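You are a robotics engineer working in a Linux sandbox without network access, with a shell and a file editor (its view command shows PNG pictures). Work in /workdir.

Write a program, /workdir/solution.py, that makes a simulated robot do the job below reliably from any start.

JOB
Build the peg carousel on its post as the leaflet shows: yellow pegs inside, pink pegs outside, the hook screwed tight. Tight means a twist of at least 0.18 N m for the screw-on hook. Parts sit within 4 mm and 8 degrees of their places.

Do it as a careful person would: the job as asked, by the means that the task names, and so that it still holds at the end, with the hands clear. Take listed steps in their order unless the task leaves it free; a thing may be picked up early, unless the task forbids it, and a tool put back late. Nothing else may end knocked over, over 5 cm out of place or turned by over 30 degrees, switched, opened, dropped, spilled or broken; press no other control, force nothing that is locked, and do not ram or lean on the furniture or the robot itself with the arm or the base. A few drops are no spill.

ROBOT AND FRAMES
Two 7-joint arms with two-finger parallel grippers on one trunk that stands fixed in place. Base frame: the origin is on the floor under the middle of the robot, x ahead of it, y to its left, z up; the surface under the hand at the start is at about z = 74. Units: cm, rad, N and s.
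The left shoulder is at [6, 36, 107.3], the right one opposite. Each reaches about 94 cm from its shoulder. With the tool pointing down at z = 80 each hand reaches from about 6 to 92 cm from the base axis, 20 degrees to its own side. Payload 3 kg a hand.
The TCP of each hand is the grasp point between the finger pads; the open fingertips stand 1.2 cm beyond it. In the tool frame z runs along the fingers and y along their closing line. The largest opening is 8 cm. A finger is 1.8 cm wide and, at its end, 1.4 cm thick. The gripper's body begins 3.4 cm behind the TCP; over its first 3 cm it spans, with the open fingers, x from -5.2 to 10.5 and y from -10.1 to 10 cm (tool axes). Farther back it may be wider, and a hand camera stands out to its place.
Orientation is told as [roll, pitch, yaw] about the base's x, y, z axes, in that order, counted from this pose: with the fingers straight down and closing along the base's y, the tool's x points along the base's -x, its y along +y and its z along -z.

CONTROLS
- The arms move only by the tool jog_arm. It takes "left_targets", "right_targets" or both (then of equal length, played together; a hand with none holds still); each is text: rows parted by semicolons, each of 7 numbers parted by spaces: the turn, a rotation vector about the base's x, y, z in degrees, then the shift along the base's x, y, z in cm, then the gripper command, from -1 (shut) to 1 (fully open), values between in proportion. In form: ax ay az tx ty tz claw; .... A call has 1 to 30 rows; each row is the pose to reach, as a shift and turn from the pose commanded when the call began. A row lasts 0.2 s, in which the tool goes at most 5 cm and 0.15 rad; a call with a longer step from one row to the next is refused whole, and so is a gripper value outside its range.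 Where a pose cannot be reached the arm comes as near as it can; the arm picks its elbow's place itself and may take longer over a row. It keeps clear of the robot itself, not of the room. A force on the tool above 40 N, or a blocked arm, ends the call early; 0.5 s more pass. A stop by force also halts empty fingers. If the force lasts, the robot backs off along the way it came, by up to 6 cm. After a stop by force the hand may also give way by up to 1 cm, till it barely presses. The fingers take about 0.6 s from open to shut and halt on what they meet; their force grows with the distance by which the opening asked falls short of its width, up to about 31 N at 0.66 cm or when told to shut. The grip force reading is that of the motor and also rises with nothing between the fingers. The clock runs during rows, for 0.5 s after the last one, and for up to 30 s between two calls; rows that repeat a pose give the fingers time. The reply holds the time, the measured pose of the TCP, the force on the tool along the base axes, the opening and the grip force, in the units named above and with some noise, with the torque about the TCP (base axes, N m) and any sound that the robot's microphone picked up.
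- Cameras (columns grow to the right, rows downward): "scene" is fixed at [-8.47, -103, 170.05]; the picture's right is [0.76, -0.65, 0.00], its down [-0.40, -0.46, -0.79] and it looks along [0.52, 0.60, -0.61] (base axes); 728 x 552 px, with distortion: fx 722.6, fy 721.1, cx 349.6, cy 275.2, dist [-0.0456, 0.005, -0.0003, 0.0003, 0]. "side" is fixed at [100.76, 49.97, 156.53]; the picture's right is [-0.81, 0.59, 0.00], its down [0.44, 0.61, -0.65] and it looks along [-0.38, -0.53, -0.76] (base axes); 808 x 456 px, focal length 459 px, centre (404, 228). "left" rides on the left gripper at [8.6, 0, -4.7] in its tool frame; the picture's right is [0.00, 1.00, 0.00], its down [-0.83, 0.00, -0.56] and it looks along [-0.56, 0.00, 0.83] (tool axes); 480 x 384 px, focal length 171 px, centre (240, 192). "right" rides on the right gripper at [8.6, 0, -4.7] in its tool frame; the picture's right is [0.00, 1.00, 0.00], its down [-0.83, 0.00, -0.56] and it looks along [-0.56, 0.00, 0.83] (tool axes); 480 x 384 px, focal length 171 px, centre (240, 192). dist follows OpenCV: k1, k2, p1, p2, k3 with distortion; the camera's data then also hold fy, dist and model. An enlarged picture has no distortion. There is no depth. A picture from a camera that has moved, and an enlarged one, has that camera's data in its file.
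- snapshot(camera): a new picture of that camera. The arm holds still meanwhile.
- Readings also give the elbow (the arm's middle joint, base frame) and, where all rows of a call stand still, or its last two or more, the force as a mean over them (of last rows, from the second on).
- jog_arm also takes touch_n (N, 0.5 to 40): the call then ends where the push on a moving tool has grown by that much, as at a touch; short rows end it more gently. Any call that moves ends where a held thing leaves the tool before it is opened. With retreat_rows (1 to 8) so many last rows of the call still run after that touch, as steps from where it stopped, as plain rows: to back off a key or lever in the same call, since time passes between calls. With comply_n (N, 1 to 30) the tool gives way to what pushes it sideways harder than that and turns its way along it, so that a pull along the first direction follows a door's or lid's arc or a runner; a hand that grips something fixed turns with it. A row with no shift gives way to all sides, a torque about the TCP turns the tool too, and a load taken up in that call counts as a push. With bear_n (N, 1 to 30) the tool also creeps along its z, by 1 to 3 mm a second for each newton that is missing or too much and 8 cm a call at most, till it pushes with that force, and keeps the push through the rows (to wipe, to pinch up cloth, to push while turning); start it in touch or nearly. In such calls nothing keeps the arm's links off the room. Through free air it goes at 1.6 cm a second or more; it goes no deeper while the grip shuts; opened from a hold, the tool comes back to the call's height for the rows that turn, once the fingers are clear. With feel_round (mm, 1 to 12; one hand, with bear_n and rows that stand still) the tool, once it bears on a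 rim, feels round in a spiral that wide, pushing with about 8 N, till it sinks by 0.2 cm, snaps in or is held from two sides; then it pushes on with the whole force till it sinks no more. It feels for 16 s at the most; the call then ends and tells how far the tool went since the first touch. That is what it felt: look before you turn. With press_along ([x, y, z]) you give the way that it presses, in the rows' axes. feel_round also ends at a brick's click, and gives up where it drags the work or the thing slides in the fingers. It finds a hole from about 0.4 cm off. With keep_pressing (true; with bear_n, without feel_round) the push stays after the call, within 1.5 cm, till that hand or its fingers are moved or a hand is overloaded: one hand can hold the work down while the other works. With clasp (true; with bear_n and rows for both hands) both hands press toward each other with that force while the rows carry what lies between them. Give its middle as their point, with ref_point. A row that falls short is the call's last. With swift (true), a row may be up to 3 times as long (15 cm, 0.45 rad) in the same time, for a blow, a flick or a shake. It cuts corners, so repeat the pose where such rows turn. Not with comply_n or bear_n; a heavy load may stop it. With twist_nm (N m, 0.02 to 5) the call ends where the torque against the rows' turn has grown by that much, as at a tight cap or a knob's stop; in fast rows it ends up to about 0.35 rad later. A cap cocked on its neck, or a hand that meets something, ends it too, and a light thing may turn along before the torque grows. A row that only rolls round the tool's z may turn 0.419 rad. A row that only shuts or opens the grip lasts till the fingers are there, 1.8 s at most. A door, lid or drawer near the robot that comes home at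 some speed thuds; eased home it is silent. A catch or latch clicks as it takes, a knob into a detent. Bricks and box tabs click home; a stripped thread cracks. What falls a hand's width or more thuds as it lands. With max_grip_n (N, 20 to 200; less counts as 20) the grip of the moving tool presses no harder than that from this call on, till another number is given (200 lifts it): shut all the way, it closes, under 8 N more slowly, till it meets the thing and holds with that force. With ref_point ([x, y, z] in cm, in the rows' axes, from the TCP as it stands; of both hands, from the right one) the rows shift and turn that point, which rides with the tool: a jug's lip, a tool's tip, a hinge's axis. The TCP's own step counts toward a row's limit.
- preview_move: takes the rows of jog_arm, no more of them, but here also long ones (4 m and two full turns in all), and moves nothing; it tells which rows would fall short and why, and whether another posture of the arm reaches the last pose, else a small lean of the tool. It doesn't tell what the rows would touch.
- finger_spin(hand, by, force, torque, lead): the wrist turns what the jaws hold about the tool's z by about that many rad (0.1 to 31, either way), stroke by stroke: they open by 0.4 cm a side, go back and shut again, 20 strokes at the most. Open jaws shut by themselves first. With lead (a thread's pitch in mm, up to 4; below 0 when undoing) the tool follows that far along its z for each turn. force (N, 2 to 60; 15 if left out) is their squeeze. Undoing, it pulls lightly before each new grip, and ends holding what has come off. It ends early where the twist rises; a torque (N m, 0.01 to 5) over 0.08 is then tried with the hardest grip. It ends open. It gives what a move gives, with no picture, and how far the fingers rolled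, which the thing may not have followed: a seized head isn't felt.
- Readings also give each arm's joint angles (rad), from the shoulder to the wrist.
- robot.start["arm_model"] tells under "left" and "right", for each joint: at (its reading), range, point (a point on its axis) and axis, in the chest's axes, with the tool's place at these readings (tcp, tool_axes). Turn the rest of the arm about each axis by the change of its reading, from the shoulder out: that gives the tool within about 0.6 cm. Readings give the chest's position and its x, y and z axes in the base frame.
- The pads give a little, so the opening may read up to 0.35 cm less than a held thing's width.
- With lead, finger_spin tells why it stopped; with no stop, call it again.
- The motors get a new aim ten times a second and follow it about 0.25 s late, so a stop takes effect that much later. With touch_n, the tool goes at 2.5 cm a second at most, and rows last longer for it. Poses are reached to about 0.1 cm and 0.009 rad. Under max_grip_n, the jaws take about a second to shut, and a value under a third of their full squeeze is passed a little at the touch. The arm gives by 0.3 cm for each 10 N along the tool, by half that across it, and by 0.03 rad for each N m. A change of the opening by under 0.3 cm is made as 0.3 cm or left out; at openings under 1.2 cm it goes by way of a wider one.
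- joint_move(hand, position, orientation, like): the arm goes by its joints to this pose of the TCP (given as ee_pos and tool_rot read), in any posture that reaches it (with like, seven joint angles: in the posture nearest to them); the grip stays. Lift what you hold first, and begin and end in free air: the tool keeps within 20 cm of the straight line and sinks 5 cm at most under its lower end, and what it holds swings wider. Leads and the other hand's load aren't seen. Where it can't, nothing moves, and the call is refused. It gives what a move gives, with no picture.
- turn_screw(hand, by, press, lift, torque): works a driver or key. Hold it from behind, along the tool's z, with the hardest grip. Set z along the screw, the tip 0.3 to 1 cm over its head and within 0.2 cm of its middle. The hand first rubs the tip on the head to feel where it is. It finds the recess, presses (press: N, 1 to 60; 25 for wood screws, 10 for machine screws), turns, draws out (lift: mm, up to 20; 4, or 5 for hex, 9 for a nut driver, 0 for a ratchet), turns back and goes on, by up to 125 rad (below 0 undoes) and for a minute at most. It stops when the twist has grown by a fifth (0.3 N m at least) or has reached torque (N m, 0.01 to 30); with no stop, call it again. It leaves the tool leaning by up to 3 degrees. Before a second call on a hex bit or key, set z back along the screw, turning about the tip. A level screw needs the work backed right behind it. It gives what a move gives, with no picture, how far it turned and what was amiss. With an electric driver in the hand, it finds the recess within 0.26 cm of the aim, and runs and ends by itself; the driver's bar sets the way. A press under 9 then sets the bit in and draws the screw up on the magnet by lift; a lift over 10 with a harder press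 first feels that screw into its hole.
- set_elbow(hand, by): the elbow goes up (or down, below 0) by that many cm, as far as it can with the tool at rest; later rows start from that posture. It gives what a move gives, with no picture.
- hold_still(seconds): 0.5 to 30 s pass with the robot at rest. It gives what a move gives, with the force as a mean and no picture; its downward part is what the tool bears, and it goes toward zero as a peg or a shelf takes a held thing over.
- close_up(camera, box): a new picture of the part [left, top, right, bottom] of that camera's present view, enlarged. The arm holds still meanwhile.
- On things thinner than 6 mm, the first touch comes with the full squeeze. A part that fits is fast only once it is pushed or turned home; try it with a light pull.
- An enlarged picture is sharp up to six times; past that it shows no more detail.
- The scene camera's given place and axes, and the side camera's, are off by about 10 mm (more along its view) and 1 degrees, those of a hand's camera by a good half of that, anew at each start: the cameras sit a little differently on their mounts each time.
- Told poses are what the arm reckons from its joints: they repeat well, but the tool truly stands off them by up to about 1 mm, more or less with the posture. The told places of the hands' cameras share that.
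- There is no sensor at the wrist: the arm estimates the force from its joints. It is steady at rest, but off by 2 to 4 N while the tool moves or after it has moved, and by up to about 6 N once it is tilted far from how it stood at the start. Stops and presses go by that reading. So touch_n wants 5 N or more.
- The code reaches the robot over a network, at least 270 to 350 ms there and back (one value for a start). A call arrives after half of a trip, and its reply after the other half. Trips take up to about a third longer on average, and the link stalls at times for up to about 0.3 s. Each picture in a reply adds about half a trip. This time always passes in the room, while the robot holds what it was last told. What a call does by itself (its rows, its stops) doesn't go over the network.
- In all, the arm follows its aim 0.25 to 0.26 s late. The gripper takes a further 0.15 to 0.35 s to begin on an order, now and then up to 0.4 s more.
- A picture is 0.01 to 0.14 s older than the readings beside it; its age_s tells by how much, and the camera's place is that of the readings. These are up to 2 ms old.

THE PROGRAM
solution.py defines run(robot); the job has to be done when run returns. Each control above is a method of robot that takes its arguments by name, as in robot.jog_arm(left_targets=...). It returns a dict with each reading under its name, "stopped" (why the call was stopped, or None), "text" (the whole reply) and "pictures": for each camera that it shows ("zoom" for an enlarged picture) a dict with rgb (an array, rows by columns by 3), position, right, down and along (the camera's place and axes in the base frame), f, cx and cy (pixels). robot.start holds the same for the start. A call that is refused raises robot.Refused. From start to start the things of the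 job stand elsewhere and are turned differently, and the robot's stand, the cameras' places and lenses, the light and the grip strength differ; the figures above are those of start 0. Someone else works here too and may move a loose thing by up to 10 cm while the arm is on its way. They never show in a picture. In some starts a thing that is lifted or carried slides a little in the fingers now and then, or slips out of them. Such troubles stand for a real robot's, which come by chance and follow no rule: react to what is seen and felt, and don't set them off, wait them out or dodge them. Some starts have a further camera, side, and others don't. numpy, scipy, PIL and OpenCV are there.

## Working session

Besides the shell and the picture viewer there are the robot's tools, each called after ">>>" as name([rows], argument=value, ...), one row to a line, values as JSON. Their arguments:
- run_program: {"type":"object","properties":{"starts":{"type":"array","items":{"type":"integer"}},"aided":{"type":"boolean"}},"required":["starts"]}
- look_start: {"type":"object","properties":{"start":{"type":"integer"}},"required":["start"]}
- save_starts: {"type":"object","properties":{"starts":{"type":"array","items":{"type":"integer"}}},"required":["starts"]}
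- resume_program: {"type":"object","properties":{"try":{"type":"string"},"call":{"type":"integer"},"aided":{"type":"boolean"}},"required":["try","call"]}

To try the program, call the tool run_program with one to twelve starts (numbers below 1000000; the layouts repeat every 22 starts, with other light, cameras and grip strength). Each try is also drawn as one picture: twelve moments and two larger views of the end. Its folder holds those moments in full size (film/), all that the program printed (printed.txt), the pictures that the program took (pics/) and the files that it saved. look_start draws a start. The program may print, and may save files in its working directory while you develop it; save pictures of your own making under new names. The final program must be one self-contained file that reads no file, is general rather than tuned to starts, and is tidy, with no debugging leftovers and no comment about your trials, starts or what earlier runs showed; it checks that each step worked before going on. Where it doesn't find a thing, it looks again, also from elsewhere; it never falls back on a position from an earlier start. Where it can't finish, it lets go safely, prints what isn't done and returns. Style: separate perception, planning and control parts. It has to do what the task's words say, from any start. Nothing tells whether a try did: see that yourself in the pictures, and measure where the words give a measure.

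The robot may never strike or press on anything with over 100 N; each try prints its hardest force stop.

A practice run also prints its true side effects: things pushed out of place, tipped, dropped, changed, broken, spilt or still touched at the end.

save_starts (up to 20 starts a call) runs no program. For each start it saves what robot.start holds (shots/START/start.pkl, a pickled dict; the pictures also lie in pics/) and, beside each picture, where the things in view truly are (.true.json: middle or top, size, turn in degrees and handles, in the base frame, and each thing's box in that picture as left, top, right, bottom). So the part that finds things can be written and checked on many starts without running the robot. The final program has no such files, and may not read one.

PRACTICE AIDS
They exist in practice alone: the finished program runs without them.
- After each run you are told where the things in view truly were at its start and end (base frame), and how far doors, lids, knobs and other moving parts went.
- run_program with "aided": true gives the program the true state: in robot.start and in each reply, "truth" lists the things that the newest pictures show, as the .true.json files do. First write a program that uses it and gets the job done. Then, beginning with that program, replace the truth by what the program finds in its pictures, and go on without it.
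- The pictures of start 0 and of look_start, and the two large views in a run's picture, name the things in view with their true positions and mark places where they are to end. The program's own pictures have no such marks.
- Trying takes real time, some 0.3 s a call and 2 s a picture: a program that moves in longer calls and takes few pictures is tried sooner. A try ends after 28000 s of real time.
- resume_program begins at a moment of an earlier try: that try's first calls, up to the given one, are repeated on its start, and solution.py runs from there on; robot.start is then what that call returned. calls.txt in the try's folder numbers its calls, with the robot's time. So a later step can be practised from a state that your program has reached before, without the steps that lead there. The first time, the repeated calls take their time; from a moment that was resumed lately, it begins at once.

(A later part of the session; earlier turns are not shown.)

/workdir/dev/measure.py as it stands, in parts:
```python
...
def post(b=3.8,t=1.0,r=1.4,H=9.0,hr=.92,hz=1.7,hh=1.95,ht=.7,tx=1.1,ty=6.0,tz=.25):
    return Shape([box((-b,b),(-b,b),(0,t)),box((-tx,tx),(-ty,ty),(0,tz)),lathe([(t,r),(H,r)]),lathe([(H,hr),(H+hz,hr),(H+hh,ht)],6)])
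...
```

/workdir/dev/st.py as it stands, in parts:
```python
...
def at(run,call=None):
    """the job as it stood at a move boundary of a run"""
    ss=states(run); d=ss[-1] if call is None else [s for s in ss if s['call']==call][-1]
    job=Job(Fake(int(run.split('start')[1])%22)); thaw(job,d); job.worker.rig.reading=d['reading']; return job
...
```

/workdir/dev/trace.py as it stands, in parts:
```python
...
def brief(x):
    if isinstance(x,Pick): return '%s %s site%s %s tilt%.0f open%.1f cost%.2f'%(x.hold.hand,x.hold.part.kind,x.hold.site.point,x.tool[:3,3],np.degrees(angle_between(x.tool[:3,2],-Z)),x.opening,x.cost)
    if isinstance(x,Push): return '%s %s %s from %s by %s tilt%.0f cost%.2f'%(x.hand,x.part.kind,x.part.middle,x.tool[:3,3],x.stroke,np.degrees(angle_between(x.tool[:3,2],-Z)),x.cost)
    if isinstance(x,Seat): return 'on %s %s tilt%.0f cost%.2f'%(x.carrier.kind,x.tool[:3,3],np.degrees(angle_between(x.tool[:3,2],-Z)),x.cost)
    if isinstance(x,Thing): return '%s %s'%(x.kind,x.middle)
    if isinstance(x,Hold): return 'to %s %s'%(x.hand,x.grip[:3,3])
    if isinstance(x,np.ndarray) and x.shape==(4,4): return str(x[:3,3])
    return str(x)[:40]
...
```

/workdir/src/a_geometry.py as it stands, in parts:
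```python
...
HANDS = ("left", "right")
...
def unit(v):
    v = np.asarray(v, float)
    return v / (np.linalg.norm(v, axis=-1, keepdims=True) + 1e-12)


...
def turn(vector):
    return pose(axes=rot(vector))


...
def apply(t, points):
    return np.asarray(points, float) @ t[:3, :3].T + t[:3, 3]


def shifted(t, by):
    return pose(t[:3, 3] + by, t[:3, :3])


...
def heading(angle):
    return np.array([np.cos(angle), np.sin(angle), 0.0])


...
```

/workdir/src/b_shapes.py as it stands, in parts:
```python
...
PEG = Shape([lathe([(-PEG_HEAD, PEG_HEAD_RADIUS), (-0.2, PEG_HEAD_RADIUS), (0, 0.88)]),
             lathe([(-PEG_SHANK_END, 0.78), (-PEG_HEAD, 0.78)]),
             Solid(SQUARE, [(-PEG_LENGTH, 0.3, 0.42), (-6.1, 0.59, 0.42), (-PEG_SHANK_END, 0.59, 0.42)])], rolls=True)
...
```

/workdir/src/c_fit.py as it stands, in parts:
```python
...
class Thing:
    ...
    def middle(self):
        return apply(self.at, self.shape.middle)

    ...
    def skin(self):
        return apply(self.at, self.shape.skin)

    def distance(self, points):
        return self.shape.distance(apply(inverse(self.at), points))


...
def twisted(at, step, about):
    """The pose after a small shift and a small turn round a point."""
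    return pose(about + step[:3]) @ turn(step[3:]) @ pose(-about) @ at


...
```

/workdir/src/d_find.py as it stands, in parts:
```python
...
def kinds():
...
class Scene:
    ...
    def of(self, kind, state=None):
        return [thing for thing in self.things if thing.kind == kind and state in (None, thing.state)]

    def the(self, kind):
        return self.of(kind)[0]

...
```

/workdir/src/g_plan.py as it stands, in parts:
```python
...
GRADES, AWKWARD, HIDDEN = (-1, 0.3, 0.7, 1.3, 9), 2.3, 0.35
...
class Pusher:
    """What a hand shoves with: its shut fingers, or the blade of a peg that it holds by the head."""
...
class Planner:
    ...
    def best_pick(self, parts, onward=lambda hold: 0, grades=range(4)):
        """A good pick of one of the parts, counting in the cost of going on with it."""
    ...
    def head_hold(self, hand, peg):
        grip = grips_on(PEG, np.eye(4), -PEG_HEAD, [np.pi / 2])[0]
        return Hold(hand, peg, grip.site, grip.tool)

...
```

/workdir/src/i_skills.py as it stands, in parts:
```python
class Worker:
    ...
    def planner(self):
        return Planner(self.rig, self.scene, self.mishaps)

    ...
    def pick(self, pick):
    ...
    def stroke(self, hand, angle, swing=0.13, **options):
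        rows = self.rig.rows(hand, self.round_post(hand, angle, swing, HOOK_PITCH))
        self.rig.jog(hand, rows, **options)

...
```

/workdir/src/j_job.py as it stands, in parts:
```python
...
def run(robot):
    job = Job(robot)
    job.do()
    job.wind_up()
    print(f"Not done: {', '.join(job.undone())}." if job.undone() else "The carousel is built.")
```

```bash
cd /workdir; sed -n 80,289p src/a_geometry.py; grep -n "def body_clearance" -B22 -A50 src/e_kinematics.py
```

```text
    """A tool pose with the fingers down; a pitch above 0 lifts the camera's side."""
    return pose(position, rot(Z * yaw) @ rot(Y * pitch) @ FINGERS_DOWN)


def angle_between(a, b):
    return np.arccos(np.clip(unit(a) @ unit(b), -1, 1))


def gap(a, b):
    """Distance and angle between two poses."""
    return np.linalg.norm(a[:3, 3] - b[:3, 3]), np.linalg.norm(rotvec(a[:3, :3] @ b[:3, :3].T))


def steps_through(poses, step, swing):
    """The way through some poses in straight pieces of at most `step` cm and `swing` rad, without the first pose."""
    path = []
    for a, b in zip(poses, poses[1:]):
        far, angle = gap(a, b)
        count = int(max(1, np.ceil(far / step), np.ceil(angle / swing)))
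        path += [blend(a, b, (k + 1) / count) for k in range(count)]


def evenly(path, start, step, swing):
    """Those poses of a close-set path that lie just under `step` cm or `swing` rad apart, and its last."""
    kept = [start]
    for before, at in zip(path, path[1:]):
        far, angle = gap(kept[-1], at)
        if far > step or angle > swing:
            kept.append(before)
    return [*kept[1:], path[-1]]


def blend(a, b, share):
    axes = rot(share * rotvec(b[:3, :3] @ a[:3, :3].T)) @ a[:3, :3]
    return pose(a[:3, 3] + share * (b[:3, 3] - a[:3, 3]), axes)


def lowest(poses, corners):
    """For each pose, the height of the lowest of these corners that ride with it."""
    return (poses[:, 2, :3] @ corners.T).min(1) + poses[:, 2, 3]


def all_round(count, share=1.0):
    return np.arange(count) * 2 * np.pi * share / count


def polygon(sides):
    angles = all_round(sides)
    return np.column_stack([np.cos(angles), np.sin(angles)])


def pieces(length, spacing):
    """Fractions that mark the middles of equal pieces of a line."""
    count = max(1, int(round(length / spacing)))
    return (np.arange(count) + 0.5) / count


def thinned(points, spacing):
    return points[np.unique(np.round(points / spacing), axis=0, return_index=True)[1]]


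def spread_out(points, count):
    """Some of the points, each as far from those before it as can be."""
    distance, chosen = np.linalg.norm(points - points.mean(0), axis=1), []
    for k in range(count):
        chosen.append(points[distance.argmax()])
        distance = np.minimum(distance if k else np.inf, np.linalg.norm(points - chosen[-1], axis=1))
    return np.array(chosen)


class Solid:
    """A convex body: one outline, scaled at each level (z, scale in x, scale in y), and then put at a pose."""

    def __init__(self, outline, levels, at=None):
        at = np.eye(4) if at is None else at
        self.rings = apply(at, [[(x * sx, y * sy, z) for x, y in outline] for z, sx, sy in levels])
        across = np.roll(self.rings, -1, axis=1) - self.rings
        self.sides = unit(np.cross(across[:-1] + across[1:], self.rings[1:] - self.rings[:-1]))
        self.axis = at[:3, 2]
        self.smooth = len(outline) > 6
        normals = np.vstack([self.sides.reshape(-1, 3), -self.axis, self.axis])
        corners = np.vstack([self.rings[:-1].reshape(-1, 3), self.rings[0, 0], self.rings[-1, 0]])
        self.planes = np.column_stack([normals, -(normals * corners).sum(1)])

    def edges(self):
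        """Each edge as its two ends, the normals of its two faces, and whether it is a crease."""
        levels, count = self.rings.shape[:2]
        for i, j in itertools.product(range(levels), range(count)):
            below = self.sides[i - 1, j] if i else -self.axis
            above = self.sides[i, j] if i < levels - 1 else self.axis
            yield self.rings[i, j], self.rings[i, (j + 1) % count], below, above, below @ above < 0.9
            if i < levels - 1:
                yield self.rings[i, j], self.rings[i + 1, j], self.sides[i, j - 1], above, not self.smooth

    def skin(self, spacing):
        """Points all over the surface."""
        middles = self.rings.mean(axis=1, keepdims=True).repeat(self.rings.shape[1], axis=1)
        rings = [middles[0], *self.rings, middles[-1]]
        points = []
        for low, high in zip(rings, rings[1:]):
            for share in np.linspace(0, 1, 2 + int(np.linalg.norm(high - low, axis=1).max() / spacing)):
                ring = low + share * (high - low)
                across = np.roll(ring, -1, axis=0) - ring
                count = 1 + int(np.linalg.norm(across, axis=1).max() / spacing)
                points += [ring + across * k / count for k in range(count)]
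        return np.vstack(points)


SQUARE = np.array([(1, -1), (1, 1), (-1, 1), (-1, -1)])


def box(xs, ys, zs, at=None):
    half = (xs[1] - xs[0]) / 2, (ys[1] - ys[0]) / 2
    middle = pose((np.mean(xs), np.mean(ys), 0))
    return Solid(SQUARE, [(zs[0], *half), (zs[1], *half)], middle if at is None else at @ middle)


def lathe(profile, sides=24, at=None):
    """A round body from its (z, radius) profile."""
    return Solid(polygon(sides), [(z, r, r) for z, r in profile], at)


def rod(a, b, radius, sides=10):
    a, b = np.asarray(a, float), np.asarray(b, float)
    return lathe([(0, radius), (np.linalg.norm(b - a), radius)], sides, pose(a, frame(b - a, (0.02, 1, 0.01))))


def rim(outline, x, y, z):
    """The edge of a hole in a face that looks up."""
    return np.column_stack([outline + (x, y), np.full(len(outline), z)])


class Shape:
    """A thing as convex solids plus the rims of its holes, with what is needed to find it in a picture."""

    def __init__(self, solids, rims=(), spacing=0.25, soft=(), rolls=False):
        self.solids, self.rims, self.rolls = [*solids, *soft], rims, rolls
        edges = [edge for solid in solids for edge in solid.edges()]
        edges += [(*edge[:4], False) for solid in soft for edge in solid.edges()
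                  if abs(unit(edge[1] - edge[0]) @ solid.axis) > 0.5]
        edges += [(a, b, Z, Z, True) for line in rims for a, b in zip(line, np.roll(line, -1, axis=0))]
        rows = [(a + share * (b - a), unit(b - a), n1, n2, [crease, np.linalg.norm(b - a) / len(shares), 0])
                for a, b, n1, n2, crease in edges
                for shares in [pieces(np.linalg.norm(b - a), spacing)] for share in shares]
        self.points, self.tangents, self.normal1, self.normal2, extra = np.array(rows).transpose(1, 0, 2)
        self.crease, self.length = extra[:, 0] > 0, extra[:, 1]
        self.planes = np.vstack([solid.planes for solid in self.solids])
        self.starts = np.cumsum([0] + [len(solid.planes) for solid in self.solids[:-1]])
        self.corners = np.vstack([solid.rings.reshape(-1, 3) for solid in self.solids])
        self.middle = (self.corners.min(0) + self.corners.max(0)) / 2
        self.radius = np.linalg.norm(self.corners - self.middle, axis=1).max()
        self.spacing = spacing

    @cached_property
    def skin(self):
        """Points spread evenly over the outer surface."""
        points = np.vstack([solid.skin(self.spacing * 1.2) for solid in self.solids])
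        return thinned(points[self.distance(points) > -0.05], self.spacing * 1.2)

    @cached_property
    def rough_skin(self):
        return thinned(self.skin, 0.9)

    @cached_property
    def core(self):
        """A few dozen points a little under the surface, spread as widely as can be."""
        points = np.vstack([solid.skin(self.spacing) for solid in self.solids])
        middles = np.vstack([np.tile(solid.rings.mean((0, 1)), (len(solid.skin(self.spacing)), 1)) for solid in self.solids])
        points = points + np.clip(0.5 * (middles - points), -0.2, 0.2)
        for line in self.rims:
            reach = np.linalg.norm(line - line.mean(0), axis=1).max() + 0.2
            points = points[np.linalg.norm((points - line.mean(0))[:, :2], axis=1) > reach]
        return spread_out(points, 48)

    def distance(self, points):
        """How far points lie outside the shape (a little short near its edges); below 0 inside."""
        return np.maximum.reduceat(points @ self.planes[:, :3].T + self.planes[:, 3], self.starts, axis=1).min(1)

    def hides(self, eye, points, shrink=0.02, beyond=1.0):
        """Whether the shape cuts the line from the eye to each point (or on, to `beyond` times as far)."""
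        rays = points - eye
        to_middle = self.middle - eye
        near = np.linalg.norm(np.cross(unit(rays), to_middle), axis=1) < self.radius + 0.1 - min(shrink, 0)
        out = np.zeros(len(points), bool)
        if near.any():
            start = self.planes[:, :3] @ eye + self.planes[:, 3] + shrink
            slope = rays[near] @ self.planes[:, :3].T
            slope[np.abs(slope) < 1e-9] = 1e-9
            cut = -start / slope
            enter = np.maximum.reduceat(np.where(slope < 0, cut, 0), self.starts, axis=1)
            leave = np.minimum.reduceat(np.where(slope > 0, cut, beyond), self.starts, axis=1)
            out[near] = (np.maximum(enter, 0) < np.minimum(leave, beyond)).any(1)
        return out

    def visible_edges(self, eye):
        """Indices of the edge points seen from the eye, and whether each lies on the contour against the background."""
        sight = eye - self.points
        front1, front2 = (sight * self.normal1).sum(1) > 0, (sight * self.normal2).sum(1) > 0
        index = np.flatnonzero((front1 != front2) | (front1 & front2 & self.crease))
        index = index[~self.hides(eye, self.points[index])]
        outward = self.outward(index, eye)
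        contour = (front1 != front2)[index] & ~self.hides(eye, self.points[index] + 0.06 * outward, 0.0, 9.0)
        return index, outward, contour

    def outward(self, index, eye):
        """Directions across the edges and across the line of sight that point away from the body."""
        across = unit(np.cross(self.tangents[index], self.points[index] - eye))
        away = (across * (self.normal1[index] + self.normal2[index])).sum(1)
        return across * np.where(away < 0, -1, 1)[:, None]
124-        return self.grid[tuple(cell[..., i].clip(0, self.top[i]) for i in range(3))]
125-
126-
127-@lru_cache(None)
128-def body_field():
129-    return BodyField()
130-
131-
132-def in_tool_frames(tools, points):
133-    return (points.astype(np.float32) - tools[:, None, :3, 3].astype(np.float32)) @ tools[:, :3, :3].astype(np.float32)
134-
135-
136-def batches(tools, points):
137-    size = max(1, 400000 // max(len(points), 1))
138-    return [slice(start, start + size) for start in range(0, len(tools), size)]
139-
140-
141-def near_tools(tools, points, reach):
142-    places = tools[:, :3, 3]
143-    return points[((points > places.min(0) - reach) & (points < places.max(0) + reach)).all(1)]
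144-
145-
146:def body_clearance(tools, points):
147-    """For each tool pose, how near the gripper's body comes to any of the points (4 cm at most)."""
148-    points = near_tools(tools, points, 30)
149-    if not len(points):
150-        return np.full(len(tools), BodyField.FAR)
151-    return np.concatenate([body_field()(in_tool_frames(tools[part], points)).min(1) for part in batches(tools, points)])
152-
153-
154-def finger_clearance(tools, openings, points):
155-    """For each tool pose, how near the fingers come to any of the points (3 cm at most)."""
156-    points = near_tools(tools, points, 10)
157-    openings = np.broadcast_to(openings, len(tools))
158-    out = np.full(len(tools), 3.0)
159-    for part in batches(tools, points) if len(points) else ():
160-        local = in_tool_frames(tools[part], points)
161-        x, y, z = np.abs(local[..., 0]), np.abs(local[..., 1]) - openings[part, None].astype(np.float32) / 2, local[..., 2]
162-        thickness = np.minimum(1.42 + 0.34 * (FINGER_REACH - z), 2.56)
163-        outside = np.maximum(np.maximum(x - 0.95, np.maximum(-y, y - thickness)), np.maximum(z - FINGER_REACH, -3.4 - z))
164-        out[part] = np.minimum(outside.min(1), 3.0)
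165-    return out
166-
167-
168-def fingertip_depth(tools, openings):
169-    """How far the fingers reach below the TCP."""
170-    up, half = tools[:, 2, :3], np.asarray(openings) / 2
171-    tip = np.abs(up[:, 0]) * 0.8 + np.abs(up[:, 1]) * (half + 1.42) - up[:, 2] * FINGER_REACH
172-    knuckle = np.abs(up[:, 0]) * 1.05 + np.abs(up[:, 1]) * (half + 2.56) + up[:, 2] * 2.15
173-    return np.maximum(tip, knuckle)
```

```bash
cd /workdir; cat > dev/trap.py <<'EOF'
# dry run: one pink peg lies under the finished carousel; can the planner get it out?
import sys; ARGS=sys.argv[1:]
exec(open('/workdir/dev/st.py').read())
RUNS=['036_start44','036_start47','036_start52','036_start71','036_start86','035_start38','035_start41','035_start45']
def shoved(S,peg,tip,stroke,radius):
    n=int(np.linalg.norm(stroke)/0.1); fixed=[t for t in S.things if t.kind in('rack','post')]
    for k in range(n):
        p=(tip+stroke*(k+1)/n)[:2]; c=peg.middle[:2]; u=unit(peg.at[:2,2]); s=np.clip((p-c)@u,-2.9,2.6); d=c+s*u-p; pen=radius+0.75-np.linalg.norm(d)
        if pen>0:
            f=unit(unit(d)+0.3*unit(stroke[:2])); m=s*(u[0]*f[1]-u[1]*f[0]); lam=pen/(1+m*m/4)
            new=twisted(peg.at,np.r_[lam*f,0,0,0,lam*m/4],peg.middle)
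            if min(t.distance(apply(new,PEG.core)).min() for t in fixed)<0.05: return
            peg.at=new
def case(seed,verbose=False):
    rng=np.random.default_rng(seed); run=RUNS[seed%len(RUNS)]; job=at(run); S=job.scene; post=S.the('post').middle
    peg=S.of('pink peg')[rng.integers(6)]; peg.state='loose'
    while True:
        r,b=np.sqrt(rng.uniform(5**2,19**2)),rng.uniform(-np.pi,np.pi)
        peg.at=turn(Z*rng.uniform(0,6.28))@kinds()['pink peg'].usual[0]; peg.at=shifted(peg.at,(post+r*heading(b)-peg.middle)*(1,1,0))
        if min(t.distance(peg.skin()).min() for t in S.things if t is not peg)>0.1: break
    t0=time.time(); res='LOOP'; steps=''; donor=S.of('pink peg','mounted')[0]
    for k in range(12):
        p=job.worker.planner(); pick=p.best_pick([peg])
        if pick and pick.cost<AWKWARD: res='ok'; break
        pushers=[Pusher(h,p.head_hold(h,donor)) for h in HANDS]
        push=p.push([peg],pushers); pu=pushers[0]; steps+='p'*bool(push)
        if not push and pick: res='awk'; break
        if not push: pu=Pusher('left'); push=p.push([peg],[Pusher(h) for h in HANDS]); steps+='f'*bool(push)
        if not push: res='FAIL'; break
        job.worker.mishaps.append((push.hand,push.tool)); shoved(S,peg,apply(push.tool,pu.tip),push.stroke,pu.radius)
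        if verbose: print('   ',brief(push),'->',peg.middle-post)
    d=peg.middle-post
    print(seed,run[4:],'post',post[:2].round().tolist(),'r%.0f b%.0f'%(r,np.degrees(b)),res,steps,'end r%.0f b%.0f'%(np.hypot(*d[:2]),np.degrees(np.arctan2(d[1],d[0]))),'%.0fs'%(time.time()-t0),flush=True)
    return job,peg
if __name__=='__main__' and ARGS:
    if ARGS[0]=='v':
        for s in ARGS[1:]: case(int(s),True)
    else:
        for s in range(int(ARGS[0]),int(ARGS[1]),int(ARGS[2])): case(s)
EOF
export OMP_NUM_THREADS=1 OPENBLAS_NUM_THREADS=1; (timeout 560 python3 dev/trap.py 0 48 2 > /tmp/a.txt 2>&1 &); timeout 560 python3 dev/trap.py 1 48 2 > /tmp/b.txt 2>&1; sort -n /tmp/a.txt /tmp/b.txt
```

```text
0 start44 post [63.0, -15.0] r11 b-165 ok p end r15 b-122 4s
1 start47 post [58.0, -25.0] r19 b-128 ok  end r19 b-128 1s
2 start52 post [68.0, -15.0] r11 b113 ok pppppp end r25 b107 48s
3 start71 post [53.0, 0.0] r10 b108 FAIL  end r10 b108 44s
4 start86 post [43.0, 10.0] r14 b171 FAIL ppp end r12 b157 52s
5 start38 post [58.0, -5.0] r17 b6 FAIL  end r17 b6 22s
6 start41 post [53.0, -10.0] r12 b-47 ok p end r14 b-75 2s
7 start45 post [68.0, -10.0] r18 b99 ok p end r21 b118 2s
8 start44 post [63.0, -15.0] r19 b-65 ok  end r19 b-65 0s
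9 start47 post [58.0, -25.0] r11 b37 FAIL  end r11 b37 27s
10 start52 post [68.0, -15.0] r10 b118 FAIL p end r9 b110 53s
11 start71 post [53.0, 0.0] r14 b37 FAIL p end r13 b15 54s
12 start86 post [43.0, 10.0] r19 b-112 ok  end r19 b-112 0s
13 start38 post [58.0, -5.0] r18 b112 ok  end r18 b112 0s
14 start41 post [53.0, -10.0] r12 b73 FAIL  end r12 b73 43s
15 start45 post [68.0, -10.0] r17 b-56 ok  end r17 b-56 0s
16 start44 post [63.0, -15.0] r13 b-146 ok pp end r20 b-140 5s
17 start47 post [58.0, -25.0] r9 b21 FAIL  end r9 b21 27s
18 start52 post [68.0, -15.0] r16 b-79 ok p end r22 b-75 1s
19 start71 post [53.0, 0.0] r18 b-81 ok  end r18 b-81 0s
20 start86 post [43.0, 10.0] r13 b-136 ok p end r16 b-121 5s
21 start38 post [58.0, -5.0] r15 b76 ok ppppppppp end r18 b31 54s
22 start41 post [53.0, -10.0] r10 b-148 ok pppppp end r13 b-127 58s
23 start45 post [68.0, -10.0] r16 b-134 ok  end r16 b-134 0s
24 start44 post [63.0, -15.0] r13 b27 FAIL  end r13 b27 24s
25 start47 post [58.0, -25.0] r17 b-136 ok p end r18 b-122 2s
26 start52 post [68.0, -15.0] r10 b-156 FAIL pp end r9 b-102 27s
27 start71 post [53.0, 0.0] r11 b-136 ok p end r15 b-135 7s
29 start38 post [58.0, -5.0] r14 b7 FAIL  end r14 b7 28s
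31 start45 post [68.0, -10.0] r16 b-166 ok  end r16 b-166 0s
33 start47 post [58.0, -25.0] r15 b147 ok  end r15 b147 0s
35 start71 post [53.0, 0.0] r13 b157 ok pp end r19 b133 4s
37 start38 post [58.0, -5.0] r16 b-155 ok pp end r17 b-139 7s
39 start45 post [68.0, -10.0] r14 b-131 ok p end r18 b-131 2s
41 start47 post [58.0, -25.0] r17 b-135 ok p end r20 b-131 1s
43 start71 post [53.0, 0.0] r15 b-99 ok p end r18 b-104 3s
45 start38 post [58.0, -5.0] r14 b95 FAIL  end r14 b95 42s
47 start45 post [68.0, -10.0] r17 b-13 awk p end r19 b-19 10s
```

```bash
cd /workdir && ls && wc -l src/*.py
```

```text
__pycache__
backup
data
dev
pics
runs
shots
solution.py
src
start0
   289 src/a_geometry.py
   111 src/b_shapes.py
   371 src/c_fit.py
   496 src/d_find.py
   173 src/e_kinematics.py
   179 src/f_room.py
   761 src/g_plan.py
   142 src/h_control.py
   540 src/i_skills.py
   176 src/j_job.py
  3238 total
```

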